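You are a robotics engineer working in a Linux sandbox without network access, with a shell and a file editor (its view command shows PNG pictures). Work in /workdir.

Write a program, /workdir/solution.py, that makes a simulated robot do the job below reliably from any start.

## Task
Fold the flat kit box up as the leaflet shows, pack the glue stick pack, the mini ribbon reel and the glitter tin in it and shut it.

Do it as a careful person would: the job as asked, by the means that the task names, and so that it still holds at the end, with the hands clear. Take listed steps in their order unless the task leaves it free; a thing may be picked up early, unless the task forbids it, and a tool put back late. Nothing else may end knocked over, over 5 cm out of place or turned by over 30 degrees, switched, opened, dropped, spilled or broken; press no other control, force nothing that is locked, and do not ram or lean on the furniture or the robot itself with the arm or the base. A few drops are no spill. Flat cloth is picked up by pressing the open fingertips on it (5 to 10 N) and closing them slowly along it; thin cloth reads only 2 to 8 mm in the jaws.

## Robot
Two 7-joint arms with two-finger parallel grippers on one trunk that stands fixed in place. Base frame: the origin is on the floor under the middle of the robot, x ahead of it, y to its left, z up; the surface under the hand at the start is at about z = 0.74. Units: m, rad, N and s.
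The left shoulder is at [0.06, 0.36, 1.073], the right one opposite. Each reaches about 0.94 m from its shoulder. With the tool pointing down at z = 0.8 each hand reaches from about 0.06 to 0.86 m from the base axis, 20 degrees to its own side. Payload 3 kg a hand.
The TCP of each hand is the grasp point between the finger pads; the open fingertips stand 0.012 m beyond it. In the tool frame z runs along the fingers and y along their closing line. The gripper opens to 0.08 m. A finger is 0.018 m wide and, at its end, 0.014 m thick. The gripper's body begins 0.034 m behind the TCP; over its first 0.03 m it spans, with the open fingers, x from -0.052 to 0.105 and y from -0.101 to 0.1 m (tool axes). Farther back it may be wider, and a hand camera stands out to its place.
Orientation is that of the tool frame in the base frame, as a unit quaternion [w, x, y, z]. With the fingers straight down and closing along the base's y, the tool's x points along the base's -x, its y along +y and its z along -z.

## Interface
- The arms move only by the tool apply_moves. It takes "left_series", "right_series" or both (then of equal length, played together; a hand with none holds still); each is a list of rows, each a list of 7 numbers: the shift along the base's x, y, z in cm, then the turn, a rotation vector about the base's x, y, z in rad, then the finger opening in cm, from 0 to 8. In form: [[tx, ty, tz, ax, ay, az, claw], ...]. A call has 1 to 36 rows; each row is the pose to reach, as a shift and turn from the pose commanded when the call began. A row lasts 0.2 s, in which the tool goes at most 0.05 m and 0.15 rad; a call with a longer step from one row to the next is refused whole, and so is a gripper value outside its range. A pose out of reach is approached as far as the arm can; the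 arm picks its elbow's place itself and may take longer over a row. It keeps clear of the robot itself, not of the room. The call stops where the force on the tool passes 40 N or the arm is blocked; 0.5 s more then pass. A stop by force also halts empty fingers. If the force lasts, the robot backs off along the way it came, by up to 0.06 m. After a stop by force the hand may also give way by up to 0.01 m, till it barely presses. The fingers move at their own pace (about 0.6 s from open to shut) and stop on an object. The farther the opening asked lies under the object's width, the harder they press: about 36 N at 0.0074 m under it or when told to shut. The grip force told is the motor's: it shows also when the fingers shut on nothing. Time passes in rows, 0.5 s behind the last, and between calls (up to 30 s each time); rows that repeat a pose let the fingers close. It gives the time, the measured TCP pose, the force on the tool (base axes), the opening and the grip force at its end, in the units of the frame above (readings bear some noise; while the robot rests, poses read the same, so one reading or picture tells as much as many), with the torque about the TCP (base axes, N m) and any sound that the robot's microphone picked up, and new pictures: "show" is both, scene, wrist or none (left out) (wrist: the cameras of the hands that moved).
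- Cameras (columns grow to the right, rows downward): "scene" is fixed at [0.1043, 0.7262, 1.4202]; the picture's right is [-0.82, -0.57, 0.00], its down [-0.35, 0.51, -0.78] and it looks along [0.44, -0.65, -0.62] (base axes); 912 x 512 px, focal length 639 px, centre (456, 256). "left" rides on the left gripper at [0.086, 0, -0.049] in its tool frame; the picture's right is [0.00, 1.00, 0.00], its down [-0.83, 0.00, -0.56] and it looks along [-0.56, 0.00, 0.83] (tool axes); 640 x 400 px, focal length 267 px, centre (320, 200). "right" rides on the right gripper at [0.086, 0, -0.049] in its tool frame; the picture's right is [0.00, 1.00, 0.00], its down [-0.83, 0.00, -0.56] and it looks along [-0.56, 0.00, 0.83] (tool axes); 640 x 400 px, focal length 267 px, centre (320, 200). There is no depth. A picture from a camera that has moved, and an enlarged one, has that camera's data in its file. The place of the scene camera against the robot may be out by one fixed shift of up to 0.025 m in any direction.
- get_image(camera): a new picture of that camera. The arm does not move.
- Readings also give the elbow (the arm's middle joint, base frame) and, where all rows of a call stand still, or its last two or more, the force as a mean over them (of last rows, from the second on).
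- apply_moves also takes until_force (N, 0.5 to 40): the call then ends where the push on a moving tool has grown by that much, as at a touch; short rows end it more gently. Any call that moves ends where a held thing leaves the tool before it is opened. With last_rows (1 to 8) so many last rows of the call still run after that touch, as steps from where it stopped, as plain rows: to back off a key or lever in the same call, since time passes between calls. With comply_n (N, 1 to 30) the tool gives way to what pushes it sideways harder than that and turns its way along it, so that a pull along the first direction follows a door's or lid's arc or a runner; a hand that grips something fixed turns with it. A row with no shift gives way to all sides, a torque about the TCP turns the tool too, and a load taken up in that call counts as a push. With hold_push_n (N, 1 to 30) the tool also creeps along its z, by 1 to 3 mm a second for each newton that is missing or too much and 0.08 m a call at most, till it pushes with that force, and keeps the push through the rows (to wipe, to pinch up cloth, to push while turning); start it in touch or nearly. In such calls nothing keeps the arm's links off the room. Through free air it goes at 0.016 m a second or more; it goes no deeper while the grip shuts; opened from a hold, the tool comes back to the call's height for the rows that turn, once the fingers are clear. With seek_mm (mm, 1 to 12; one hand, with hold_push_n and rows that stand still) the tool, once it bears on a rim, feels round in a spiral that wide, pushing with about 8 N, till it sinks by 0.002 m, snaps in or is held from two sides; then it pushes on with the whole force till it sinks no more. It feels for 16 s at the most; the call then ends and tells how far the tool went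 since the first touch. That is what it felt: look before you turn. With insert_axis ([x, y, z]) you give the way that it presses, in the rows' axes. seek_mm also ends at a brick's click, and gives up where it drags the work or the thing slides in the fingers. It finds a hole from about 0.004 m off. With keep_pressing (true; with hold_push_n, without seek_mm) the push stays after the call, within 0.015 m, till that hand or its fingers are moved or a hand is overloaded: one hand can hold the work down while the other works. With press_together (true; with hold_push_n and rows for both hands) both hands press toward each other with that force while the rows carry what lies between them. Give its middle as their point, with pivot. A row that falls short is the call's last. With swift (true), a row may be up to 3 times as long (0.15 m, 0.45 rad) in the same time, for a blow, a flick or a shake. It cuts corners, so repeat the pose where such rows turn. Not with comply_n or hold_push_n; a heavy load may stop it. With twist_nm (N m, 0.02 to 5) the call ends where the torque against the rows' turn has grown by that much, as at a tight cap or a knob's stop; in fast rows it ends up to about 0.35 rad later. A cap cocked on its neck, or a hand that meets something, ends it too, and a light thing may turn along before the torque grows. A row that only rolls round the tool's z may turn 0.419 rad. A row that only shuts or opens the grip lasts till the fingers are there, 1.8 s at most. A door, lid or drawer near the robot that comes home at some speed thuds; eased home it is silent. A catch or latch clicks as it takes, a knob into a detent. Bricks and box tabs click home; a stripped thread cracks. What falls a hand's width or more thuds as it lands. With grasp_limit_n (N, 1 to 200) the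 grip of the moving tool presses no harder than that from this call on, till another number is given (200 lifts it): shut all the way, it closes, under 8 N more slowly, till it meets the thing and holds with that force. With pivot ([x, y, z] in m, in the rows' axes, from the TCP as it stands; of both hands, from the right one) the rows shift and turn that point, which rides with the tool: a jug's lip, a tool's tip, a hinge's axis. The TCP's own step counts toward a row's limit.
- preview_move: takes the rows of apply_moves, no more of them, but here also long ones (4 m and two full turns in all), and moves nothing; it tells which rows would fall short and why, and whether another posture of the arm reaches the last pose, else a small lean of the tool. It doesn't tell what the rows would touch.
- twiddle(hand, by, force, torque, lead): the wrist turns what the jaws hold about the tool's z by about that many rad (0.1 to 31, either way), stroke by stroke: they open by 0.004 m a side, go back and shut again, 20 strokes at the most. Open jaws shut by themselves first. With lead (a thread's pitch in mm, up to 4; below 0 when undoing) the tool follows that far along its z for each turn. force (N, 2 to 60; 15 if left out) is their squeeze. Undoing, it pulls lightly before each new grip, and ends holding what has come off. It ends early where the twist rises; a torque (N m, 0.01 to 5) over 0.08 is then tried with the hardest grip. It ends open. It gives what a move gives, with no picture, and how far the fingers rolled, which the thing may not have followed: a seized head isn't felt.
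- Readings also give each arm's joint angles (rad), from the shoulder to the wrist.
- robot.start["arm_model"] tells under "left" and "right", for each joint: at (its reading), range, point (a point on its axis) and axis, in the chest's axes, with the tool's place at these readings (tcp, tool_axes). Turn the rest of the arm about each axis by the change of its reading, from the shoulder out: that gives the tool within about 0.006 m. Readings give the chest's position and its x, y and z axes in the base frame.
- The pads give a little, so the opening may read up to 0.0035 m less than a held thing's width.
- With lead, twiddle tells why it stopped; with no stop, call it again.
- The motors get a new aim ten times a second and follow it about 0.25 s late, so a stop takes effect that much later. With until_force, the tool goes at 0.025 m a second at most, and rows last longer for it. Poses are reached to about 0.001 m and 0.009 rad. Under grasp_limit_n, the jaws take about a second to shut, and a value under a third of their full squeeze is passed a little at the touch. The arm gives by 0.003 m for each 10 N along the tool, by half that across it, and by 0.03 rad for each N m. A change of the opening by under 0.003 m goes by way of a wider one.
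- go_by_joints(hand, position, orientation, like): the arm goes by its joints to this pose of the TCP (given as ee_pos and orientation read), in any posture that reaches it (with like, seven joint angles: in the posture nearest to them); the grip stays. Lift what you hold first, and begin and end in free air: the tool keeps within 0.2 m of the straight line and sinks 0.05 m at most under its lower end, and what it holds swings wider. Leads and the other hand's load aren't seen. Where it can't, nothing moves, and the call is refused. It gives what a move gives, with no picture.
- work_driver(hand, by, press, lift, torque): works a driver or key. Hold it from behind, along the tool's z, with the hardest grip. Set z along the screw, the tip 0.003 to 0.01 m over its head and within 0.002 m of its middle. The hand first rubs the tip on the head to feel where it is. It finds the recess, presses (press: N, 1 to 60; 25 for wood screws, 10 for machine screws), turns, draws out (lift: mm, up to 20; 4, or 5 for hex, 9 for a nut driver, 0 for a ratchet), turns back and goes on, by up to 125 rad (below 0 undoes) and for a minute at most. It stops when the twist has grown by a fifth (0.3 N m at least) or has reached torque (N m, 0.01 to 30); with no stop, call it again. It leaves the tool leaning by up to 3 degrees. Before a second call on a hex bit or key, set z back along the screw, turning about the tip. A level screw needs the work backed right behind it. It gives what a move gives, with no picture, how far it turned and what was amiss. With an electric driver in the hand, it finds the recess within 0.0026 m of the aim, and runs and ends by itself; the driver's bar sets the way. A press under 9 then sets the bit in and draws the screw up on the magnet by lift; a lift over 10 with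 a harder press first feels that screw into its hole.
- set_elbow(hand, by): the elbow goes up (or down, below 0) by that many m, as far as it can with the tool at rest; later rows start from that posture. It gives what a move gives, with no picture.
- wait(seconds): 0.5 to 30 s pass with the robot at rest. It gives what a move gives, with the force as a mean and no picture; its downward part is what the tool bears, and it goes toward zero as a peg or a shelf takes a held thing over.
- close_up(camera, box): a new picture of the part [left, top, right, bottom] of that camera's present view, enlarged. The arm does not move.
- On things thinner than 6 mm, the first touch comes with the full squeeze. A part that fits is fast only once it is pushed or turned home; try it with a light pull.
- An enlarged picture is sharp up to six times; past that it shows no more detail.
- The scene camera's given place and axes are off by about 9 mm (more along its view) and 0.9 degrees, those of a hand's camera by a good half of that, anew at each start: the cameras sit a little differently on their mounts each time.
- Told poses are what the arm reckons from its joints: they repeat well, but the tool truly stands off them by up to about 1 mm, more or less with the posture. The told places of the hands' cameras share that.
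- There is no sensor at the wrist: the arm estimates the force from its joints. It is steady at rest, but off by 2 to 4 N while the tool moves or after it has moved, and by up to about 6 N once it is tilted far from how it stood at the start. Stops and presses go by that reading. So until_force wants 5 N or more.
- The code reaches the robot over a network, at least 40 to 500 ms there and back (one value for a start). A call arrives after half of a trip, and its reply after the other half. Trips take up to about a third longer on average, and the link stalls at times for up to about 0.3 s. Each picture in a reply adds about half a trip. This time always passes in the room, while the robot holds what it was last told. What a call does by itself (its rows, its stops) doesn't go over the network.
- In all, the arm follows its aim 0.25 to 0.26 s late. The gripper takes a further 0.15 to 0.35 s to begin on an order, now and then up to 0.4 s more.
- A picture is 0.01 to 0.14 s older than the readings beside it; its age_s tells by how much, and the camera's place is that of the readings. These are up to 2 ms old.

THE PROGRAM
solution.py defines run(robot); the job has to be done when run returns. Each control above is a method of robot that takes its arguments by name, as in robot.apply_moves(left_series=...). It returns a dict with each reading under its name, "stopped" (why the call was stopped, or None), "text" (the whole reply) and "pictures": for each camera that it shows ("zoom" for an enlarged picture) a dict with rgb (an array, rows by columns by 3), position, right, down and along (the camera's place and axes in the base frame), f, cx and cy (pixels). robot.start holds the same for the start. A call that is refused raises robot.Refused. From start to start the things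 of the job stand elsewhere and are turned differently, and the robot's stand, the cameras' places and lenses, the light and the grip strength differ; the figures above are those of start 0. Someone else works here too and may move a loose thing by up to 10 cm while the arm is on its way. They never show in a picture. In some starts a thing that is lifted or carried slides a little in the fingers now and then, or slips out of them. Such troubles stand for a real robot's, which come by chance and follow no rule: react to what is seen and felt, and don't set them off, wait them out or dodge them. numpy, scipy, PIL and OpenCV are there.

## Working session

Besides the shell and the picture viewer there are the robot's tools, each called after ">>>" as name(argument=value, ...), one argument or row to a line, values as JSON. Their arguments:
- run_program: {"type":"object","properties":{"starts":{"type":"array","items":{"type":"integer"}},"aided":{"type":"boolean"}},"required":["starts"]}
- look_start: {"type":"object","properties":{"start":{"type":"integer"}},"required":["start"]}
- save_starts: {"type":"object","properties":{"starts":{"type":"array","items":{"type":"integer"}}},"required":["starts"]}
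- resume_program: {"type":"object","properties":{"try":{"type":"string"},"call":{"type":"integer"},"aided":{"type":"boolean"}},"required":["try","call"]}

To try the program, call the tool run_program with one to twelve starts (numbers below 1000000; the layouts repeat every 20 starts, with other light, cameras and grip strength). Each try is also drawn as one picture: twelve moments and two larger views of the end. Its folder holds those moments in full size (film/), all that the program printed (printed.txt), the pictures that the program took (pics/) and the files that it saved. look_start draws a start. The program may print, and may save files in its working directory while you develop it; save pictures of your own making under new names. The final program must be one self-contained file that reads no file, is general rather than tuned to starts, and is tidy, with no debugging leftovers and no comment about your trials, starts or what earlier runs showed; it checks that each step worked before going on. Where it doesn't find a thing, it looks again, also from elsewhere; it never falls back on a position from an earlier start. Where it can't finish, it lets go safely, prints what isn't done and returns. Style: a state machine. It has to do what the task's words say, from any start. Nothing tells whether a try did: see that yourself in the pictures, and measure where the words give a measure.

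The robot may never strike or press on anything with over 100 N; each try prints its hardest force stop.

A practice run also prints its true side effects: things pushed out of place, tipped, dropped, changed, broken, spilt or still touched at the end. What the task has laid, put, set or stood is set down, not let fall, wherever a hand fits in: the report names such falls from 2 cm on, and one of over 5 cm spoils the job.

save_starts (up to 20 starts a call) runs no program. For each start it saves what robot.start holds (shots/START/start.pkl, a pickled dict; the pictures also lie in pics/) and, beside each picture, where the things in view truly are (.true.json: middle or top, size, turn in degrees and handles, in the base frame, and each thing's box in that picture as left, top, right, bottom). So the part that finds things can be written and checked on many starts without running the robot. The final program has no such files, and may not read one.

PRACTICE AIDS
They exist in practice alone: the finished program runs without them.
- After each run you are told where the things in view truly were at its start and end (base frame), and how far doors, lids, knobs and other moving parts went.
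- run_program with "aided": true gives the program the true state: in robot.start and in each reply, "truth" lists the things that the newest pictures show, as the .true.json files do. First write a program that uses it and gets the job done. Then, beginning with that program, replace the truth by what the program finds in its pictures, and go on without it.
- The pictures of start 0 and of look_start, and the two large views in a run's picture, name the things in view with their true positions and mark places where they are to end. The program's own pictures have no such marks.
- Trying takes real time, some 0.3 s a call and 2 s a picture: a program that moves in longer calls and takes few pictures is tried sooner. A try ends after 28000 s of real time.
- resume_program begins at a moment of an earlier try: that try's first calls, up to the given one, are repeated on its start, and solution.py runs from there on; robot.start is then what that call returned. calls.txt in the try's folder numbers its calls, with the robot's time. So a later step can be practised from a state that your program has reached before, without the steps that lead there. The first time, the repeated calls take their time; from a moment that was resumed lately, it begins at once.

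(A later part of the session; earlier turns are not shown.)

```bash
cd /workdir; dev/L2 10
```

```text
092_start40/
 #near_side 13: pry; #far_side 43: stop 54 row 6 (right): F 40 N ; pry; pry; #front_wall 148: loc 165 ERR [0.7 3.8] -0.1; #lock_tabs 185: palm; palm; #seat_tabs 203: top 48.2; #pack 278:
!FAILED 309 the fingers did not get down beside the glitter tin at [-0.4 -1.7 1. ] lb=91 F=89 T=80 B=34 Lid=4 lw=87 rw=91 fl=46 w79.9/63.8; #shut 366: tuck -2; tuck 2; tuck 2; #inspect 379: slope -1.0; top 47.9; slope -1.0; END done [-0.2 -3.3 1. ] L=89 R=89 rb=89 F=89 T=89 I=91 B=87 Lid=93 lw=88 rw=90 fl=85 w79.9/79.9;
092_start43/
 #near_side 13: pry; pry; #far_side 50: pry; stop 73 row 1 (left): the arm was blocked (arm near the other arm);
!FAILED 73 a move was cut short (stopped in row 1 (left hand): the arm was blocked (arm near the other arm)) at [-2.3 1.2 1. ] L=85 R=3 lf=-10 lb=-10 w80.0/43.2; #far_side 86: pry; #back_ears 121: short 145 row 3: meet; short by 0.003 m; #inner_wall 201: loc 204 T=4/40 I=22/66; short 218 row 1: the arm can't take that pose from this posture; short by 0.0 m and 0.052 rad); #lock_tabs 219: stop 221 row 3 (right): F 40 N ;
!FAILED 221 a move was cut short (stopped in row 3 (right hand): the force on the tool passed its limit at 40 N (the readings are f at [3.1 -8.1 1. ] L=88 R=88 rf=90 lb=87 F=90 T=70 I=108 w57.9/14.1; #inner_wall 233: loc 236 T=70/88 I=108/92; #seat_tabs 236: loc 238 T=70/88 I=108/92; top 49.8; #back_wall 245: loc 248 T=70/88 I=107/92; loc 255 T=70/88 I=110/92; #wings 269: loc 272 T=68/88 I=112/92;
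!FAILED 277 the wing is not between the fingers at [35.3 -1.5 59. ] L=88 R=88 lb=87 F=90 T=70 I=110 B=14 Lid=8 rw=1 fl=46 w0.0/9.0; #wings 291: loc 293 moved [-7. -22.] -0.4 agree 0.48 F=52/90 T=45/88 I=63/92 lw=0/28 rw=1/10; loc 295 NONE; loc 297 agree 0.50 L=78/94 F=52/90 T=45/88 I=63/92 lw=0/20 rw=1/14; stop 300 row 3 (right): F 40 N ;
!FAILED 300 a move was cut short (stopped in row 3 (right hand): the force on the tool passed its limit at 40 N (the readings are f at [1.7 3.8 1. ] L=75 R=76 lf=86 rf=85 lb=86 F=48 T=48 I=60 B=11 fl=46 w79.7/33.6; #wings 312: loc 314 NONE; loc 316 agree 0.45 F=48/90 T=48/88 I=60/92 rw=1/10; stop 319 row 3 (right): F 40 N ;
!FAILED 319 a move was cut short (stopped in row 3 (right hand): the force on the tool passed its limit at 40 N (the readings are f at [0.3 0.5 1. ] L=75 R=75 lf=87 rf=86 lb=86 F=44 T=50 I=60 Lid=7 fl=46 w79.7/29.8;
!GAVE UP wings END wings [0.3 1.5 1. ] L=75 lf=87 rf=86 F=45 T=49 I=60 Lid=7 rw=1 fl=46 w79.7/79.7;
092_start44/
 #near_side 13: pry; pry; #far_side 50: pry; pry; #back_ears 95: short 119 row 3: meet; short by 0.003 m; #front_wall 154: loc 171 ERR [1.3 3.4] -0.5; #lock_tabs 191: palm; palm; palm; #seat_tabs 217: loc 220 lb=69/86; top 48.8; #back_wall 225: loc 228 lb=69/86; loc 235 lb=69/86; #wings 249: loc 252 lb=70/86; loc 269 lb=70/86; loc 285 lb=70/86; #pack 293: loc 299 B=-0/18; #pack 310: loc 316 T=77/88 B=-0/20; #pack 327: loc 333 T=76/88 I=103/92 B=-0/24; loc 349 T=76/88 I=103/92 B=-0/24; loc 366 T=76/88 I=103/92 B=0/24; short 376 row 29: joint 1, 2 at its end (1 is at the shoulder); short by 0.019 m;
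!FAILED 376 a move was cut short (out of reach) at [-1.5 0.5 1. ] L=89 R=89 rf=90 lb=85 F=90 T=76 I=103 Lid=41 rw=90 fl=47 w79.6/33.2; short 384 row 29: joint 1, 2 at its end (1 is at the shoulder); short by 0.003 m; #pack 389: loc 391 T=76/88 I=103/92 B=0/22; #pack 402: loc 408 T=75/88 I=104/92 B=-0/24; loc 426 T=75/88 I=104/92 B=0/24; #crease_lid 426: loc 428 T=75/88 I=104/92 B=0/24; #shut 438: stop 441 row 8 (right): F 40 N ;
!FAILED 443 a move was cut short (stopped in row 8 (right hand): the force on the tool passed its limit at 40 N (the readings are f at [-2.9 -36.4 2. ] L=89 R=89 rf=90 F=90 T=76 I=103 Lid=9 lw=89 rw=90 fl=72 w80.0/69.9; #inspect 455: loc 458 moved [-1. -36.] -0.1 T=76/88 B=-0/38 fl=63/48; loc 460 T=76/88 fl=63/48; slope 132.0; #shut 460: stop 468 row 5 (right): F 40 N ;
!FAILED 470 a move was cut short (stopped in row 5 (right hand): the force on the tool passed its limit at 40 N (the readings are f at [-1. -25.4 1. ] L=89 R=89 rf=90 F=90 T=77 I=102 Lid=23 lw=89 rw=90 fl=78 w80.0/69.9; #inspect 482: loc 485 moved [-0. -27.] -0.3 B=-1/38 fl=63/48; loc 487 fl=63/48; slope 132.0; #shut 487: stop 496 row 2 (left): F 44 N ;
!FAILED 498 a move was cut short (stopped in row 2 (left hand): the force on the tool passed its limit at 44 N (the readings are fr at [-0.3 -107.1 1. ] L=89 R=89 lb=84 T=78 I=101 Lid=38 lw=89 rw=90 fl=96 w80.0/69.9; #inspect 510: loc 513 moved [0. -103.] -1.0 B=-0/38 Lid=22/10 fl=63/48; loc 515 B=-0/38 fl=63/48; slope 132.0;
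!GAVE UP shut END shut [-1.7 -0.1 2. ] L=89 R=89 lb=84 F=90 T=77 I=102 fl=63 w80.0/80.0;
092_start46/
 #near_side 13: pry; pry; #far_side 50: pry; pry; loc 91 R=76/68; #back_ears 95: short 119 row 4: meet; short by 0.006 m; #inner_wall 175: loc 178 T=9/40 I=15/66; #lock_tabs 191: palm; palm; #seat_tabs 212: top 46.9; #wings 244: loc 247 ERR [-0.8 3. ] -0.7; #shut 355: tuck -2; tuck 4; tuck 2; #inspect 368: slope -1.0; top 47.6; slope 1.0; END done [1.1 2.7 1. ] L=89 R=89 rf=90 F=89 T=88 I=93 B=87 Lid=93 lw=88 rw=89 fl=85 w79.9/79.9;
092_start48/
 #near_side 13: pry; pry; #far_side 50: pry; pry; #back_ears 97: short 143 row 3: meet; short by 0.004 m; loc 147 L=76/82; #lock_tabs 215: palm; palm; palm; palm; #seat_tabs 249: top 47.9; #pack 324:
!FAILED 355 the glitter tin is not between the fingers at [-1.3 2.3 1. ] L=89 R=89 lb=86 B=34 Lid=4 lw=90 rw=88 fl=47 w79.9/37.0; #shut 414: tuck 1; tuck 4; tuck 3; #inspect 427: slope 1.0; top 47.7; slope 1.0; END done [-0. 1.3 1. ] L=89 R=89 F=89 T=88 I=92 B=87 Lid=93 lw=89 rw=88 fl=85 w79.9/79.5;
092_start49/
 #near_side 13: pry; #far_side 43: stop 65 row 17 (left): the arm was blocked (arm near the other arm);
!FAILED 65 a move was cut short (stopped in row 17 (left hand): the arm was blocked (arm near the other arm)) at [-3. 3.2 1. ] L=89 R=6 lf=-8 lb=-8 w80.0/43.8; #far_side 78: pry; #lock_tabs 209: palm; palm; palm; palm; #seat_tabs 246: top 48.1; #wings 278: loc 281 ERR [-1.7 -1. ] -2.4; #pack 327: find 351 glit err [-4. -0.5]; #shut 393: tuck -2; tuck 3; tuck 2; #inspect 406: slope -1.0; top 47.7; slope -1.0; END done [-0. 0.3 1. ] L=89 R=89 rf=90 F=89 T=89 I=92 B=87 Lid=93 lw=88 rw=89 fl=85 w80.0/79.6;
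092_start50/
 #near_side 13: pry; pry; #far_side 50: stop 61 row 8 (right): F 40 N ; pry; pry; #back_ears 98: short 133 row 3: meet; short by 0.003 m; loc 137 L=75/82; #inner_wall 189: loc 192 T=7/40 I=20/66; #lock_tabs 205: palm; #seat_tabs 215: top 48.5; #wings 247: loc 250 ERR [-1.6 -1.5] -1.8; loc 283 agree 0.52 ERR [1.7 4.8] -2.3 B=3/12; #pack 297: loc 335 B=33/26; loc 351 B=33/26; #crease_lid 351: loc 353 B=33/26; #shut 363: tuck -1; tuck 3; tuck 7; #inspect 376: loc 380 Lid=86/94 rw=-8/92; slope -1.0; top 48.3; loc 390 Lid=87/94 rw=-10/92; slope -1.0; END done [-0.3 0.9 1. ] L=89 R=89 rf=90 F=89 T=85 I=94 B=88 Lid=87 lw=89 rw=-10 fl=91 w79.7/79.9;
092_start52/
 #near_side 13: pry; pry; #far_side 50: pry; pry; #lock_tabs 195: palm; palm; palm; #seat_tabs 221: top 48.1; #pack 296: short 344 row 20: joint 1, 2 at its end (1 is at the shoulder); short by 0.019 m;
!FAILED 344 a move was cut short (out of reach) at [2. 0.9 1. ] L=89 R=89 rf=90 rb=91 F=89 T=87 I=92 B=35 Lid=4 lw=85 fl=46 w80.0/33.1; short 352 row 29: joint 1, 2 at its end (1 is at the shoulder); short by 0.003 m; #shut 389: tuck -0; tuck 6; tuck 3; #inspect 402: slope 1.0; top 48.3; slope -1.0; END done [1.6 -0.5 1. ] L=89 R=89 rb=89 F=89 T=89 I=92 B=87 Lid=93 lw=88 rw=89 fl=85 w80.0/80.0;
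092_start53/
 #near_side 13: pry; pry; #far_side 50: pry; pry; #back_ears 97: loc 127 L=89/82; #front_ears 151: short 174 row 3: meet; short by 0.005 m; short 175 row 14: meet; short by 0.003 m; #front_wall 178: short 191 row 31: meet; short by 0.003 m; short 192 row 1: meet; short by 0.01 m;
!FAILED 192 a move was cut short (out of reach) at [0.9 0.5 1. ] L=75 R=75 lf=86 lb=93 F=78 T=16 I=36 w79.4/30.2; short 197 row 1: meet; short by 0.005 m; short 198 row 1: meet; short by 0.02 m; #front_wall 203: loc 206 moved [1. 42.] 0.1; #lock_tabs 227: palm; #seat_tabs 237: top 47.0; #pack 315: find 355 glue MISSED; #shut 383: tuck 2; tuck 2; tuck 2; #inspect 396: loc 400 ERR [-3.7 0.9] 0.9; slope -1.0; top 47.1; loc 410 ERR [-4.6 1.1] 0.3; slope -1.0; END done [4.4 -1. 1. ] L=89 R=89 F=89 T=89 I=91 B=87 Lid=93 lw=90 rw=90 fl=85 w79.4/79.4;
092_start56/
 #near_side 13: pry; pry; #far_side 50: pry; pry; loc 91 L=86/92; #lock_tabs 197: palm; #seat_tabs 207: top 47.4; #shut 349: tuck 1; tuck 4; tuck 1; #inspect 362: slope -1.0; top 47.6; slope 1.0; END done [0.5 0. 1. ] L=89 R=89 rf=90 F=89 T=90 I=89 B=87 Lid=93 lw=88 rw=89 fl=86 w80.1/79.5;
```

```bash
cd /workdir; ls prog; wc -l prog/*.py; cat prog/a_core.py
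```

```text
a_core.py
b_vision.py
c_job.py
d_dev.py
dry.py
edges.txt
mk
old_square_up.txt
vt.py
x1.py
x2.py
x3.py
  374 prog/a_core.py
  344 prog/b_vision.py
  731 prog/c_job.py
  108 prog/d_dev.py
   70 prog/dry.py
   42 prog/vt.py
   58 prog/x1.py
   60 prog/x2.py
   15 prog/x3.py
 1802 total
"""Folds the flat kit box, packs the three things from the tray in it and shuts it.

Lengths are in mm and angles in degrees. The manoeuvres are written in the box's frame: its origin
lies on the table under the middle of the box's floor, y points to the lid and x to the far side.

Folded card springs back by about two fifths, so the sides, the ears and the lid's wings are bent
far past square. The lid's flap is not: its spring against the front wall keeps the lid shut.
"""
import itertools
import re
from collections import Counter
from typing import NamedTuple

import cv2
import numpy as np
from scipy.optimize import least_squares
from scipy.spatial import KDTree
from scipy.spatial.transform import Rotation

X, Y, Z = np.eye(3)
TABLE_HEIGHT = 740.0
FINGER_REACH = 12.0   # from the TCP to the fingertips
FINGER_EDGE = 8.5     # from a fingertip's middle to its edge on the camera's side
CAMERA_MOUNT = np.array([86.0, 0.0, -49.0])
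ELBOW_UP, ELBOW_OUT = 0.17, 0.45   # how far the elbow is swung out from straight up (rad)


class Failed(Exception):
    """A step did not have its effect."""


# ---------------------------------------------------------------- geometry

def cos(degrees):
    return np.cos(np.radians(degrees))


def sin(degrees):
    return np.sin(np.radians(degrees))


def unit(vector):
    return np.asarray(vector, float) / np.linalg.norm(vector)


def wrap(degrees, period=360):
    return (degrees + period / 2) % period - period / 2


def heading(degrees):
    return cos(degrees) * X + sin(degrees) * Y


def rotation(axis, degrees):
    return Rotation.from_rotvec(unit(axis) * np.radians(degrees)).as_matrix()


def rotation_vector(matrix):
    return Rotation.from_matrix(matrix).as_rotvec()


class Pose(NamedTuple):
    """The TCP's place, the tool's axes and the jaws' opening; None leaves one as it is."""
    p: np.ndarray = None
    R: np.ndarray = None
    w: float = None

    def shifted(self, by):
        return self._replace(p=self.p + by)

    def turned(self, pivot, axis, degrees):
        R = rotation(axis, degrees)
        return Pose(pivot + R @ (self.p - pivot), R @ self.R, self.w)

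    def opened(self, w):
        return self._replace(w=max(w, 0.0))

    @property
    def tip(self):
        return self.p + FINGER_REACH * self.R[:, 2]


STAY = Pose()


class Frame:
    """A frame that lies flat on the table."""

    def __init__(self, x, y, yaw, z=TABLE_HEIGHT):
        self.origin, self.yaw, self.R = np.array([x, y, z], float), yaw, rotation(Z, yaw)

    def placed(self, x, y, yaw):
        return Frame(x, y, yaw, self.origin[2])

    def distance(self, other):
        """How far the box's corners lie apart in the two frames, roughly."""
        return np.linalg.norm(self.origin - other.origin) + 2 * abs(self.yaw - other.yaw)

    def to_base(self, points):
        return np.asarray(points) @ self.R.T + self.origin

    def to_local(self, points):
        return (np.asarray(points) - self.origin) @ self.R

    def pose_to_base(self, pose):
        return Pose(None if pose.p is None else self.to_base(pose.p),
                    None if pose.R is None else self.R @ pose.R, pose.w)

    def pose_to_local(self, pose):
        return Pose(self.to_local(pose.p), self.R.T @ pose.R, pose.w)


def tool(camera, lean=0, toward=X, tilt=0):
    """Fingers down with the camera on the given side; the wrist leans that way, then tilts."""
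    upright = np.column_stack([camera, np.cross(camera, Z), -Z])
    return rotation(np.cross(Z, toward), tilt) @ rotation(np.cross(Z, camera), lean) @ upright


def tip(point, R, w, edge=0.0, finger=None, back=0.0):
    """The pose that puts the fingertips at a point.

    By default that is the spot midway between them. `finger` picks the inner face of the finger
    on that side, `back` goes from there into the finger and `edge` toward the camera.
    """
    side = 0 if finger is None else np.sign(R[:, 1] @ finger)
    return Pose(np.asarray(point, float) - R @ [edge, side * (w / 2 + back), FINGER_REACH], R, w)


def camera_at(point, camera, lean):
    """The pose that puts the hand's camera at a point, with the fingers wide out of its way."""
    R = tool(camera, lean)
    return Pose(np.asarray(point, float) - R @ CAMERA_MOUNT, R, 80)


def on_panel(hinge, outward, angle, r, out=1.5):
    """A point r from the hinge of a panel raised by the angle; at out=1.5 on its outer face."""
    return (hinge + r * (cos(angle) * outward + sin(angle) * Z)
            + out * (sin(angle) * outward - cos(angle) * Z))


# ---------------------------------------------------------------- the robot

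class Kinematics:
    """Finds an elbow-up posture of one arm, well inside its joints' ranges."""

    def __init__(self, start, hand):
        model = start["arm_model"][hand]
        axes, chest = np.array(start["chest axes"]).T, np.array(start["chest position"])
        self.zero, self.range = np.array(model["at"]), np.array(model["range"])
        self.points = 1000 * (np.array(model["point"]) @ axes.T + chest)
        self.axes = np.array([unit(axes @ axis) for axis in model["axis"]])
        self.tcp = 1000 * (axes @ model["tcp"] + chest)
        self.tool_axes = axes @ np.array(model["tool_axes"]).T
        self.side = 1 if hand == "left" else -1

    def forward(self, joints):
        """The TCP, the tool's axes and how far the elbow is swung out from straight up (rad)."""
        R, shift, points = np.eye(3), np.zeros(3), []
        turns = Rotation.from_rotvec(self.axes * (joints - self.zero)[:, None]).as_matrix()
        for turn, point in zip(turns, self.points):
            points.append(R @ point + shift)
            shift, R = shift + R @ (point - turn @ point), R @ turn
        reach, elbow = unit(points[4] - points[0]), points[3] - points[0]
        up = unit(Z - reach * reach[2])
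        swing = np.arctan2(self.side * elbow @ np.cross(up, reach), elbow @ up)
        return R @ self.tcp + shift, R @ self.tool_axes, swing

    def posture(self, pose, swing):
        reach = pose.p - self.points[0]
        bearing = np.arctan2(reach[1], reach[0])
        roll = self.side * (np.arctan2(-pose.R[0, 1], pose.R[1, 1]) - bearing)
        middle = self.range[6].mean()
        low, high = self.range[:, 0] + 0.15, self.range[:, 1] - 0.15
        seed = np.clip([-self.side * bearing, 0.4, 0, 2.1, 0, 0.7, middle + wrap(roll - middle, 2 * np.pi)],
                       low + 0.01, high - 0.01)

        def misfit(joints):
            p, R, swung = self.forward(joints)
            return np.r_[(p - pose.p) / 10, 20 * rotation_vector(R @ pose.R.T),
                         0.5 * (swung - swing), 0.03 * (joints - seed)]

        return least_squares(misfit, seed, bounds=(low, high), max_nfev=60).x


class Rig:
    """Both arms, the newest readings and the frame in which poses are given."""

    def __init__(self, robot):
        self.robot, self.reply, self.frame = robot, robot.start, Frame(0, 0, 0)
        self.left, self.right = Arm(self, "left"), Arm(self, "right")
        self.clicks = 0

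    def call(self, control, **arguments):
        try:
            self.reply = {**self.reply, **getattr(self.robot, control)(**arguments)}
        except self.robot.Refused as refusal:
            raise Failed(f"the robot refused a move ({refusal})")
        self.clicks += sum(line.count("click") for line in re.findall(r"heard:.*", self.reply["text"]))

    def rows(self, paths, step):
        """Cuts paths of equally many poses into rows short enough for the robot."""
        rows = {arm: [arm.target] for arm in paths}
        for poses in zip(*paths.values()):
            legs, count = [], 1
            for arm, pose in zip(paths, poses):
                a = rows[arm][-1]
                b = Pose(*(old if new is None else new
                           for old, new in zip(a, self.frame.pose_to_base(pose))))
                turn = rotation_vector(b.R @ a.R.T)
                length = max(np.linalg.norm(b.p - a.p) / step, np.linalg.norm(turn) / 0.12)
                count = max(count, int(np.ceil(length - 1e-6)))
                legs.append((arm, a, b, turn))
            for arm, a, b, turn in legs:
                rows[arm] += [Pose(a.p + k * (b.p - a.p), Rotation.from_rotvec(k * turn).as_matrix() @ a.R,
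                                   a.w + k * (b.w - a.w)) for k in np.arange(1, count + 1) / count]
        return {arm: series[1:] for arm, series in rows.items()}

    def follow(self, paths, step=40, carrying=False, **options):
        """Moves one or both arms along their paths; tells whether a touch asked for ended that."""
        rows = self.rows(paths, step)
        total, done, jolts = min(map(len, rows.values())), 0, 0
        for _ in range(total + 10):
            if done == total:
                return False
            part = {arm: series[done:done + 36] for arm, series in rows.items()}
            self.call("apply_moves", **{arm.name + "_series": arm.series(part[arm]) for arm in part}, **options)
            stopped, text = self.reply["stopped"] or "", self.reply["text"]
            short = max(map(float, re.findall(r"short by ([\d.]+) m", text)), default=0) > 0.006
            for arm in part:
                arm.target, arm.bearing = part[arm][-1], 0
                arm.sunk |= "hold_push_n" in options
                if stopped or "out of reach" in text or "hold_push_n" in options:
                    arm.settle()
            row = int((re.findall(r"in row (\d+)", stopped) or [1])[0])
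            if "passed its limit" in stopped:
                jolts += 1
                self.renew_presses()
            if "left the tool" in stopped and carrying:
                raise Failed("the load slipped out of the fingers")
            if "left the tool" in stopped:
                done += row - 1   # card that slides off a pad counts as a lost load, though it is meant to
            elif stopped and "until_force" in options:
                return True
            elif "passed its limit" in stopped and "hold_push_n" in options and jolts < 3:
                done += row - 1   # the first touch of hard things gives a short jolt
            elif stopped or short:
                raise Failed(f"a move was cut short ({stopped.split(';')[0] or 'out of reach'})")
            else:
                done = min(total, done + 36)
        raise Failed("a move was interrupted again and again")

    def renew_presses(self):
        """A stop by force ends the other hand's press too."""
        for arm in (self.left, self.right):
            if arm.bearing:
                arm.settle()
                arm.press(arm.bearing)


class Arm:
    """One arm with its gripper and its camera."""

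    def __init__(self, rig, name):
        self.rig, self.name = rig, name
        self.kinematics = Kinematics(rig.robot.start, name)
        self.target = self.measured   # the commanded pose, in the base frame
        self.sunk = False             # whether a push has taken that pose off the measured one
        self.bearing = 0              # the force with which it keeps pressing down
        self.job = None               # what the hand keeps holding between steps
        self.mount = np.zeros(6)      # how far the camera sits off its told place

    def reading(self, key):
        return np.array(self.rig.reply[f"{self.name}_{key}"], float)

    @property
    def measured(self):
        R = Rotation.from_quat(np.roll(self.reading("orientation"), -1)).as_matrix()
        return Pose(1000 * self.reading("ee_pos"), R, self.width)

    @property
    def aim(self):
        return self.rig.frame.pose_to_local(self.target)

    @property
    def width(self):
        return 1000 * float(self.reading("gripper_width"))

    @property
    def force(self):
        return self.reading("contact_force") @ self.rig.frame.R

    def settle(self):
        """Takes the measured pose for the commanded one, as the robot does after a stop."""
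        self.target = self.measured._replace(w=self.target.w)

    def series(self, rows):
        return [[*map(float, (row.p - self.target.p) / 10), *map(float, rotation_vector(row.R @ self.target.R.T)),
                 float(np.clip(row.w / 10, 0, 8))] for row in rows]

    def follow(self, *poses, step=40, **options):
        return self.rig.follow({self: poses}, step, **options)

    def fly(self, pose, swing=ELBOW_UP):
        """Goes through free air to a pose, into a posture that suits what follows."""
        if self.job:
            self.release()
        goal = self.rig.frame.pose_to_base(pose)
        self.rig.call("go_by_joints", hand=self.name, position=(goal.p / 1000).tolist(),
                      orientation=np.roll(Rotation.from_matrix(goal.R).as_quat(), 1).tolist(),
                      like=self.kinematics.posture(goal, swing).tolist())
        self.job, self.sunk, self.bearing = None, False, 0
        if self.rig.reply["stopped"]:
            self.settle()
            raise Failed(f"the {self.name} arm was stopped on its way ({self.rig.reply['stopped']})")
        self.target = goal._replace(w=self.target.w)
        if abs(pose.w - self.target.w) > 0.5:
            self.follow(Pose(w=pose.w))

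    def rise(self, height):
        """Goes up into free air, where the commanded pose can be read anew after a push."""
        self.follow(self.aim.shifted(height * Z), STAY)
        if self.sunk:
            self.settle()
        self.job, self.sunk = None, False

    def release(self):
        """Lets go of whatever the fingers hold or bear on, and backs off into free air."""
        if self.job == "thing":
            self.touch(-Z, self.aim.tip[2])
        if self.bearing:
            self.follow(self.aim.shifted(12 * Z))
        self.follow(Pose(w=min(self.width + 22, 80)), STAY)
        self.follow(self.aim.shifted(-40 * self.aim.R[:, 2]), step=20)
        self.rise(max(20, 125 - self.aim.tip[2]))

    def touch(self, direction, reach):
        """Creeps on until the hand meets something, and tells whether it did."""
        return self.follow(self.aim.shifted(reach * direction), step=2, until_force=6)

    def graze(self):
        """Comes down till the fingertips just touch the table; the first touch bounces a little."""
        if self.touch(-Z, 10):
            self.follow(self.aim.shifted(-4 * Z), step=0.4, until_force=5)

    def push(self, direction, newtons, shifts, **options):
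        """Leans gently on what the hand touches, then goes through the shifts while pushing that way."""
        axis = (self.rig.frame.R @ direction).tolist()
        self.follow(STAY, STAY, STAY, hold_push_n=5, insert_axis=axis)
        self.follow(*[self.aim.shifted(shift) for shift in shifts], hold_push_n=newtons, insert_axis=axis, **options)

    def press(self, newtons):
        """Bears down, and goes on doing so until this hand is moved."""
        self.push(-Z, newtons, np.zeros((5, 3)), keep_pressing=True)
        self.bearing = newtons

    def ease(self, height):
        """Ends a press, but keeps the grip."""
        job = self.job
        self.rise(height)
        self.job = job

    def land(self, pose, swing=ELBOW_UP):
        """Comes down on something that is expected at the pose."""
        self.fly(pose.shifted(max(60, 110 - pose.tip[2]) * Z), swing)
        self.follow(pose.shifted(7 * Z))
        if not self.touch(-Z, 14):
            raise Failed("there was nothing under the fingers")

    def look(self, pose=None):
        if pose:
            self.fly(pose)
        self.rig.call("get_image", camera=self.name)
        other = self.rig.right if self is self.rig.left else self.rig.left
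        return View(self.rig.reply["pictures"][self.name], self, other.measured)
```

```bash
cd /workdir; sed -n 1,420p prog/c_job.py
```

```text
# ---------------------------------------------------------------- the job

FRONT_HINGE = np.array([0, -81.5, 1.5])
BACK_HINGE = np.array([0, 81.5, 1.5])
WALL, LID, WING, FLAP = 45.0, 152.5, 38.0, 37.0

LID_VIEW = camera_at((0, 230, 250), Y, -12)
LID_END_VIEW = camera_at((0, 285, 260), Y, -12)
LONG_VIEW = camera_at((0, -170, 290), -Y, 8)
FRONT_VIEW = camera_at((0, -240, 200), -Y, 8)
TOP_VIEW = camera_at((0, -60, 270), -Y, -15)
LEFT_ASIDE = camera_at((0, 420, 330), Y, 0)
RIGHT_ASIDE = camera_at((-20, -300, 260), -Y, 0)
DEEP_PINCH = tip((0, -78.8, 10), tool(-X, -8), 0)

SIDES_UP = {"near side": (56, 100), "far side": (56, 100)}
FRONT_FLAT = {"front wall": 0, "wall top": 0, "inner wall": 0}
FRONT_RAISED = {"front wall": 43, "wall top": 5, "inner wall": 20}
FRONT_SPRUNG = {"front wall": 52, "wall top": 40, "inner wall": 66}
FRONT_LOCKED = {"front wall": 90, "wall top": 88, "inner wall": 92, "near side": 89, "far side": 89}
LID_OPEN = {"back wall": 38, "lid": 22, "flap": 48}
LID_SHUT = {"back wall": 87, "lid": 93, "flap": 87}


def side_hinge(side, y):
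    return np.array([86.5 * side, y, 1.5])


def on_lid(back, lid, r, out=1.5):
    return on_panel(on_panel(BACK_HINGE, Y, back, WALL, 0), Y, back + lid, r, out)


def astride(edge_of, outward, angle, slant, R, depth=16, gap=0, w=None, edge=0):
    """Fingers on both sides of a panel's free edge, slanting to it; at 90 degrees they pinch it."""
    tilt = slant - angle
    w = w or (3 + depth * cos(slant)) / sin(slant)
    point = on_panel(edge_of, outward, 90 - tilt, -depth, gap)
    return tip(point, rotation(np.cross(Z, outward), tilt) @ R, w, edge, outward).opened(w - 3)


class Job:
    """The state machine. A state looks at the box, does what is still missing and names the next state."""

    RETRY_FROM = {"calibrate": "survey", "lock_tabs": "inner_wall", "flap": "back_wall", "shut": "inspect"}
    MOST_VISITS, MOST_FAILURES = 16, 5

    def __init__(self, robot):
        self.rig = Rig(robot)
        self.left, self.right = self.rig.left, self.rig.right
        self.angles = dict.fromkeys(PANELS, 0.0)
        self.overview = None   # the picture in which the blank was found
        self.edge = None       # the x of the table's front edge
        self.grip = None       # the right hand's pose, in the base frame, when it pinched the box
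        self.unpacked = list(THINGS)

    def run(self):
        state, visits, failures = "survey", Counter(), Counter()
        while state != "done":
            visits[state] += 1
            if visits[state] > self.MOST_VISITS or failures[state] >= self.MOST_FAILURES:
                self.let_go()
                print(f"Not done: the box is not shut; gave up at the step '{state}'.",
                      f"Not packed: {', '.join(self.unpacked) or 'nothing'}.")
                return
            try:
                state = getattr(self, state)()
            except Failed as failure:
                print(f"{state}: {failure}; trying again.")
                failures[state] += 1
                self.let_go()
                state = self.RETRY_FROM.get(state, state)
        print("The box is folded, packed and shut.")

    def let_go(self):
        """Sets the box level again and takes both hands off it, the one that holds it last."""
        for arm in (self.left, self.right):
            arm.settle()
        hands = [(self.left, LEFT_ASIDE), (self.right, RIGHT_ASIDE)]
        for arm, aside in hands[::-1] if self.left.job else hands:
            try:
                if arm.job == "front wall":
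                    arm.follow(self.held, step=10)
                arm.release()
                if self.overview:
                    arm.fly(aside)
            except Failed as failure:
                print(f"letting go: {failure}")

    def locate(self, arm, pose, ranges=None, shapes=({},)):
        """Looks where the box lies and how its panels stand; looks again if it has moved or does not show."""
        for raised in (0, 0, 80, 160):
            view = arm.look(pose.shifted(raised * Z))
            found = view.locate(self.rig.frame, self.angles, ranges or {}, shapes)
            if found:
                moved = found[0].distance(self.rig.frame)
                self.rig.frame, self.angles = found
                if moved < 20:
                    return view
                if self.left.job or self.right.job:
                    raise Failed("the box has moved under the hand")
        raise Failed("the box is not to be seen")

    # ---- ways to hold the box

    def hold_floor(self, arm, x, y, lean, w, swing=ELBOW_UP):
        arm.land(tip((x, y, 3), tool(np.sign(y) * Y, lean), w, FINGER_EDGE), swing)
        arm.press(20)
        arm.job = "floor"

    def pinch_near_side(self):
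        if self.right.job == "side" and 1 < self.right.width < 5:
            return
        R, point = tool(-Y, 20), on_panel(side_hinge(NEAR, -30), -X, 90, 28, 0)
        outside = tip(point, R, 80, FINGER_EDGE, -X)
        if self.right.job != "at side":
            self.right.fly(outside.shifted([-22, 0, 90]))
            self.right.follow(outside.shifted(-22 * X))
        self.right.follow(outside, tip(point, R, 20, FINGER_EDGE, -X), tip(point, R, 0, FINGER_EDGE),
                          STAY, STAY, step=10)
        if not 1 < self.right.width < 5:
            raise Failed("the near side is not between the fingers")
        self.right.job, self.grip = "side", self.right.target

    def pinch_front_wall(self):
        arm, pose = self.right, tip((0, -78, 20), tool(-X), 30)
        if arm.job == "front wall" and 7 < arm.width < 12 and np.linalg.norm(self.held.p - pose.p) < 5:
            return
        arm.fly(pose.shifted(100 * Z))
        arm.follow(pose, Pose(w=0), STAY, STAY)
        if not 7 < arm.width < 12:
            raise Failed("the doubled front wall is not between the fingers")
        arm.job, self.grip = "front wall", arm.target

    @property
    def held(self):
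        """The pose in which the right hand has pinched the box."""
        return self.rig.frame.pose_to_local(self.grip)

    @property
    def place_for_walls(self):
        """Well on the table and clear of the tray, with room for the hands short of the leaflet."""
        return max(428, min(445, self.edge + 170), self.edge + 110), 290

    @property
    def place_for_lid(self):
        """Here the lid's end is well within the left hand's reach."""
        x = max(445, self.edge + 110)
        return x, 705 - x

    def square_up(self, place, pinch):
        """Draws the box to stand square at a place; tells whether it had to be moved."""
        goal = self.rig.frame.placed(*place, 0)
        if goal.distance(self.rig.frame) < 15:
            return False
        pinch()
        self.rig.frame, held = goal, self.held
        self.left.fly(LEFT_ASIDE)
        self.right.follow(held, STAY, step=15)
        self.grip = self.right.target
        return True

    # ---- getting ready

    def survey(self):
        self.rig.frame, self.overview = self.rig.frame.placed(0, 0, 0), None
        self.right.fly(camera_at((360, -300, 450), -X, -15))
        found = []
        for x, y in ((360, 200), (420, 80), (420, 330)):
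            view = self.left.look(camera_at((x, y, 470), -X, -18))
            frame = fit([view], view.search(Frame(x + 140, y - 50, 0), self.angles, 220, 50, 6), self.angles)
            found.append((view.agreement(frame, self.angles), frame, view))
            if found[-1][0] > 0.36:
                break
        agreement, frame, view = max(found, key=lambda entry: entry[0])
        if agreement < 0.2:
            raise Failed("the flat box is not to be seen")
        self.rig.frame, self.overview = frame, view
        return "calibrate"

    def calibrate(self):
        """Finds how both hands' cameras sit on their mounts, from views of the blank from two sides each."""
        views = [self.overview]
        for arm, poses, aside in (
                (self.left, (camera_at((-60, 70, 340), -X, -22), camera_at((0, 170, 330), Y, -15)), LEFT_ASIDE),
                (self.right, (camera_at((-150, -90, 280), -X, -5), camera_at((-20, -170, 280), -Y, -3)), RIGHT_ASIDE)):
            views += [arm.look(pose) for pose in poses]
            arm.fly(aside)
        frame = fit(views, self.rig.frame, self.angles, (self.left, self.right))
        if min(view.agreement(frame, self.angles) for view in views) < 0.4:
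            raise Failed("the views of the flat box do not agree")
        self.rig.frame = frame
        self.edge = self.overview.table_edge(frame.origin[1], frame.origin[0] - 60)
        return "near_side"

    # ---- the sides

    def pry_side(self, arm, side, y, w, newtons):
        """Rubs a fingertip up the edge of a flat side until the crease gives."""
        outward = side * X

        def at(r, z):
            return tip(side_hinge(side, y) + r * outward + (z - 1.5) * Z, tool(-X), w, 9 * side)

        arm.fly(at(52, 110))
        for _ in range(4):
            arm.follow(at(52, 6))
            arm.graze()
            arm.touch(-outward, 24)
            arm.push(-outward, newtons,
                     [WALL * ((cos(a) - 1) * outward + sin(a) * Z) for a in (*[0] * 6, *np.arange(3, 41, 3.5))])
            log('  pry')
            carried = arm.force @ outward > 6
            arm.follow(arm.aim.shifted((0 if carried else 5) * Z), at(57, 30), STAY)
            arm.settle()
            if carried:
                arm.rise(80)
                return
        raise Failed("the side's edge did not come up")

    def stand_side(self, arm, side, y, camera):
        """Gets a finger under the pried side, stands it up and bends it nearly flat over the floor."""
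        R = tool(camera, 20, side * X, 2.7)

        def under(r, z):
            return tip((side * (86.5 + r), y, z), R, 80, FINGER_EDGE, side * X)

        def behind(angle, r):
            return tip(on_panel(side_hinge(side, y), side * X, angle, r), R, 80, FINGER_EDGE, side * X)

        arm.fly(under(53, 110))
        arm.follow(under(53, 4))
        arm.follow(under(41, 4), *[under(WALL * cos(a) + 1.5 * sin(a) - np.interp(a, (15, 30, 50, 70), (7, 6, 4, 2)),
                                         max(4, WALL * sin(a) - 5))
                                   for a in (15, 20, 30, 40, 50, 60, 70, 80, 88, 95)], step=8)
        arm.follow(*[behind(a, np.interp(a, (95, 120), (38, 33))) for a in (*range(100, 151, 10), 159)], STAY, step=4)
        arm.follow(*[behind(a, 33) for a in (135, 120, 105, 90, 75)], step=8)

    def near_side(self):
        self.locate(self.right, FRONT_VIEW, {"near side": (0, 100)})
        if self.left.job != "floor":
            self.hold_floor(self.left, 42 if self.angles["far side"] < 30 else 20, 20, 30, 60)
            return "near_side"
        if self.angles["near side"] < 9:
            self.pry_side(self.right, NEAR, -35, 40, 15)
            return "near_side"
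        self.stand_side(self.right, NEAR, -30, -Y)
        self.right.job = "at side"
        self.pinch_near_side()
        self.left.rise(100)
        self.angles.update({"near side": 88, "near front ear": -7, "near back ear": -7})
        return "far_side"

    def brace(self):
        """One finger bears on the floor, and the other backs the foot of the near side."""
        def at(w, z):
            return tip((-44, -64, z), tool(-Y), w, 0, X)

        if self.right.job == "side":
            self.right.follow(self.held.opened(30), at(66, 30), at(66, 8), step=15)
            self.right.touch(-Z, 10)
        else:
            self.right.land(at(66, 3))
        self.right.follow(STAY, STAY, STAY, hold_push_n=5, insert_axis=[0, 0, -1])
        self.right.follow(STAY, *[at(w, 3) for w in (62, 58, 54, 50, 46, 44)], STAY, hold_push_n=12, insert_axis=[0, 0, -1])
        self.right.press(20)
        self.right.job = "brace"

    def far_side(self):
        self.locate(self.left, LID_VIEW, {"near side": (56, 100), "far side": (0, 100)})
        if self.angles["far side"] > 66:
            self.right.release()
            self.angles.update({"near side": 75, "far front ear": -5, "far back ear": -5})
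            return "back_ears"
        if self.square_up(self.place_for_walls, self.pinch_near_side):
            return "far_side"
        if self.right.job != "brace":
            self.brace()
        elif self.angles["far side"] < 9:
            self.pry_side(self.left, FAR, 25, 80, 18)
        else:
            self.stand_side(self.left, FAR, 50, Y)
            self.left.rise(100)
            self.angles["far side"] = 74
        return "far_side"

    # ---- the ears

    def fold_ear(self, arm, side, end):
        """One finger sweeps the ear round and presses it flat, while the other backs the side."""
        hinge = np.array([side * 91.5, end * 74.5, 20])
        lean = 30 if (side, end) == (NEAR, FRONT) else 20   # keeps the wrists apart

        def at(angle, backing=110):
            outside = np.interp(angle, (-22, 40), (12, 0))   # keeps the hand off the robot and the leaflet
            R = tool(end * Y, max(lean, 20 + outside)) if side == NEAR else tool(end * Y, lean, -X, outside)
            point = hinge + [-side * (35 * sin(angle) - 12 * cos(angle)), end * (35 * cos(angle) + 12 * sin(angle)), 0]
            point += (side == FAR) * 0.3 * outside * X
            return tip(point, R, max(4, backing - side * point[0] - 7), 0, -side * X, 7)

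        arm.fly(at(-26).shifted([-15 * side, 30 * end, 75]))
        arm.follow(at(-26).shifted(36 * Z), at(-26))
        arm.follow(*[at(a) for a in (-12, 0, 20, 40, 60, 80, 95)], at(105, 98), at(112, 90), at(125, 90),
                   at(140, 90), step=7)
        arm.follow(tip((side * 81, end * 43.5, 20), tool(end * Y, lean), 14), STAY, STAY, step=4)
        arm.follow(at(140, 90), at(125, 90), at(112, 90), at(95, 92), STAY, at(95, 92).shifted([0, 20 * end, 70]), step=10)
        self.angles[f"{SIDES[side]} {ENDS[end]} ear"] = 90

    def open_ears(self, arm, view, end):
        """Looks which of the ears at that end are not yet folded in."""
        names = {side: f"{SIDES[side]} {ENDS[end]} ear" for side in (FAR, NEAR)}
        self.locate(arm, view, {**SIDES_UP, **dict.fromkeys(names.values(), (-10, 112))})
        return [side for side, name in names.items() if self.angles[name] < 76]

    def back_ears(self):
        sides = self.open_ears(self.left, LID_VIEW, BACK)
        if not sides:
            self.right.release()
            return "front_ears"
        if self.square_up(self.place_for_walls, self.pinch_near_side):
            return "back_ears"
        if self.right.job == "floor":
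            self.fold_ear(self.left, sides[0], BACK)
        else:
            self.hold_floor(self.right, 0, -60, 4, 80)
        return "back_ears"

    def front_ears(self):
        sides = self.open_ears(self.right, FRONT_VIEW, FRONT)
        if not sides:
            return "front_wall"
        if self.left.job == "floor":
            self.fold_ear(self.right, sides[0], FRONT)
        else:
            self.hold_floor(self.left, 0, 40, 4, 80, ELBOW_OUT)
        return "front_ears"

    # ---- the doubled front wall

    def front_wall(self):
        """Rubs the long front panel off the table and stands it up against the ears."""
        arm = self.right
        self.locate(arm, FRONT_VIEW, {"front wall": (0, 70)}, (FRONT_FLAT, FRONT_RAISED))
        if self.angles["front wall"] > 28:
            self.left.release()
            return "inner_wall"
        if self.left.job != "floor":
            self.hold_floor(self.left, 0, 40, 4, 80, ELBOW_OUT)
            return "front_wall"

        def at(r, z, lean=0):
            return tip((0, -81.5 - r, z), tool(-Y, lean), 30, -9)

        arm.fly(at(104.5, 110))
        arm.follow(at(104.5, 6))
        arm.graze()
        arm.touch(Y, 24)
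        arm.push(Y, 14, [(0, z * z / 130, z) for z in (*[0] * 5, 1, 2, 3, 4, 5, 7, 9, 11, 13, 15)])
        arm.follow(at(88, 21), at(83, 27), at(77, 32), at(72, 36), step=3)
        arm.follow(at(99.5, 35), at(104.5, 5))
        arm.settle()
        arm.follow(at(100.5, 3), at(89, 7), at(80, 18, 4), at(71, 27, 10),
                   *[at(75 * cos(a), 75 * sin(a), min(22, a / 2)) for a in range(30, 111, 10)], step=6)
        arm.follow(at(-10, 85, 22), at(30, 90, 22), at(50, 130, 20))
        self.angles.update(FRONT_RAISED)
        return "front_wall"

    def hold_back_ears(self):
        """Bears down on both back ears, which draws the sides upright."""
        def at(z, w):
            return tip((0, 78.5, z), tool(Y, 22), w, 2)

        self.left.fly(at(130, 80))
        self.left.follow(at(56, 80))
        if not self.left.touch(-Z, 14):
            raise Failed("the back ears are not under the fingers")
        z = self.left.aim.tip[2]
        self.left.follow(*[pose for k in np.linspace(0, 1, 5)
                           for pose in (at(z - 2 + k * (38.5 - z), 80 - 22 * k), STAY)])
        self.left.press(28)
        self.left.job = "ears"

    def inner_wall(self):
        """Rolls the front wall over the ears and pinches its inner half down."""
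        arm = self.right
        arm.fly(RIGHT_ASIDE)
        self.locate(self.left, LID_VIEW, SIDES_UP, (FRONT_RAISED, FRONT_SPRUNG, FRONT_LOCKED))
        if self.angles["front wall"] == FRONT_LOCKED["front wall"]:
            return "seat_tabs"
        self.hold_back_ears()

        def finger(point, tilt=20):
            return tip(point, tool(-X, 0, -Y, tilt), 45, 0, Y, 12)

        def by_crease(front, top, clear=0):
            crease = on_panel(on_panel(FRONT_HINGE, -Y, front, WALL, 0), -Y, front + top, 7, 0)
            return finger(on_panel(crease, -Y, front + top + 22, 7, 1.5 + clear))

        def over(angle, r):
            return finger((0, -81.5 + r * sin(angle), 46.5 + r * cos(angle)))

        def around(angle, r, tilt, lean=0):
            y, z = -75 + r * cos(angle) + 1.5 * sin(angle), 49 - r * sin(angle) + 1.5 * cos(angle)
            return tip((0, y, z), tool(-X, lean, -Y, tilt), (y + 83.3) / cos(tilt), 0, Y)

        # The narrow wall top is bent first, from close by: else the weaker crease takes the whole bend.
        arm.fly(by_crease(40, 5, 25).shifted(80 * Z))
        arm.follow(by_crease(40, 5, 25))
        arm.follow(*[by_crease(a, 5) for a in range(50, 91, 10)], step=6)
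        arm.follow(*[by_crease(92, a) for a in (20, 35, 50)], finger((0, -69, 51), 8), finger((0, -68, 47), 0),
                   finger((0, -67.5, 41), 0), STAY, step=2)
        arm.follow(finger((0, -68, 49), 0), over(42, 15), over(55, 30), over(62, 44), over(72, 46),
                   around(-5, 36, 20), around(20, 35, 20), around(40, 34, 15), around(55, 34, 10),
                   around(62, 38, 5, -4), around(70, 39, 2, -8), around(80, 39, 0, -8), DEEP_PINCH, step=4)
        for lift in (0, 5, 10):
            arm.follow(DEEP_PINCH.shifted(lift * Z), STAY, STAY, STAY, STAY)
            if arm.width < 12:
                break
            arm.follow(DEEP_PINCH.shifted(lift * Z).opened(26), STAY, STAY)
```

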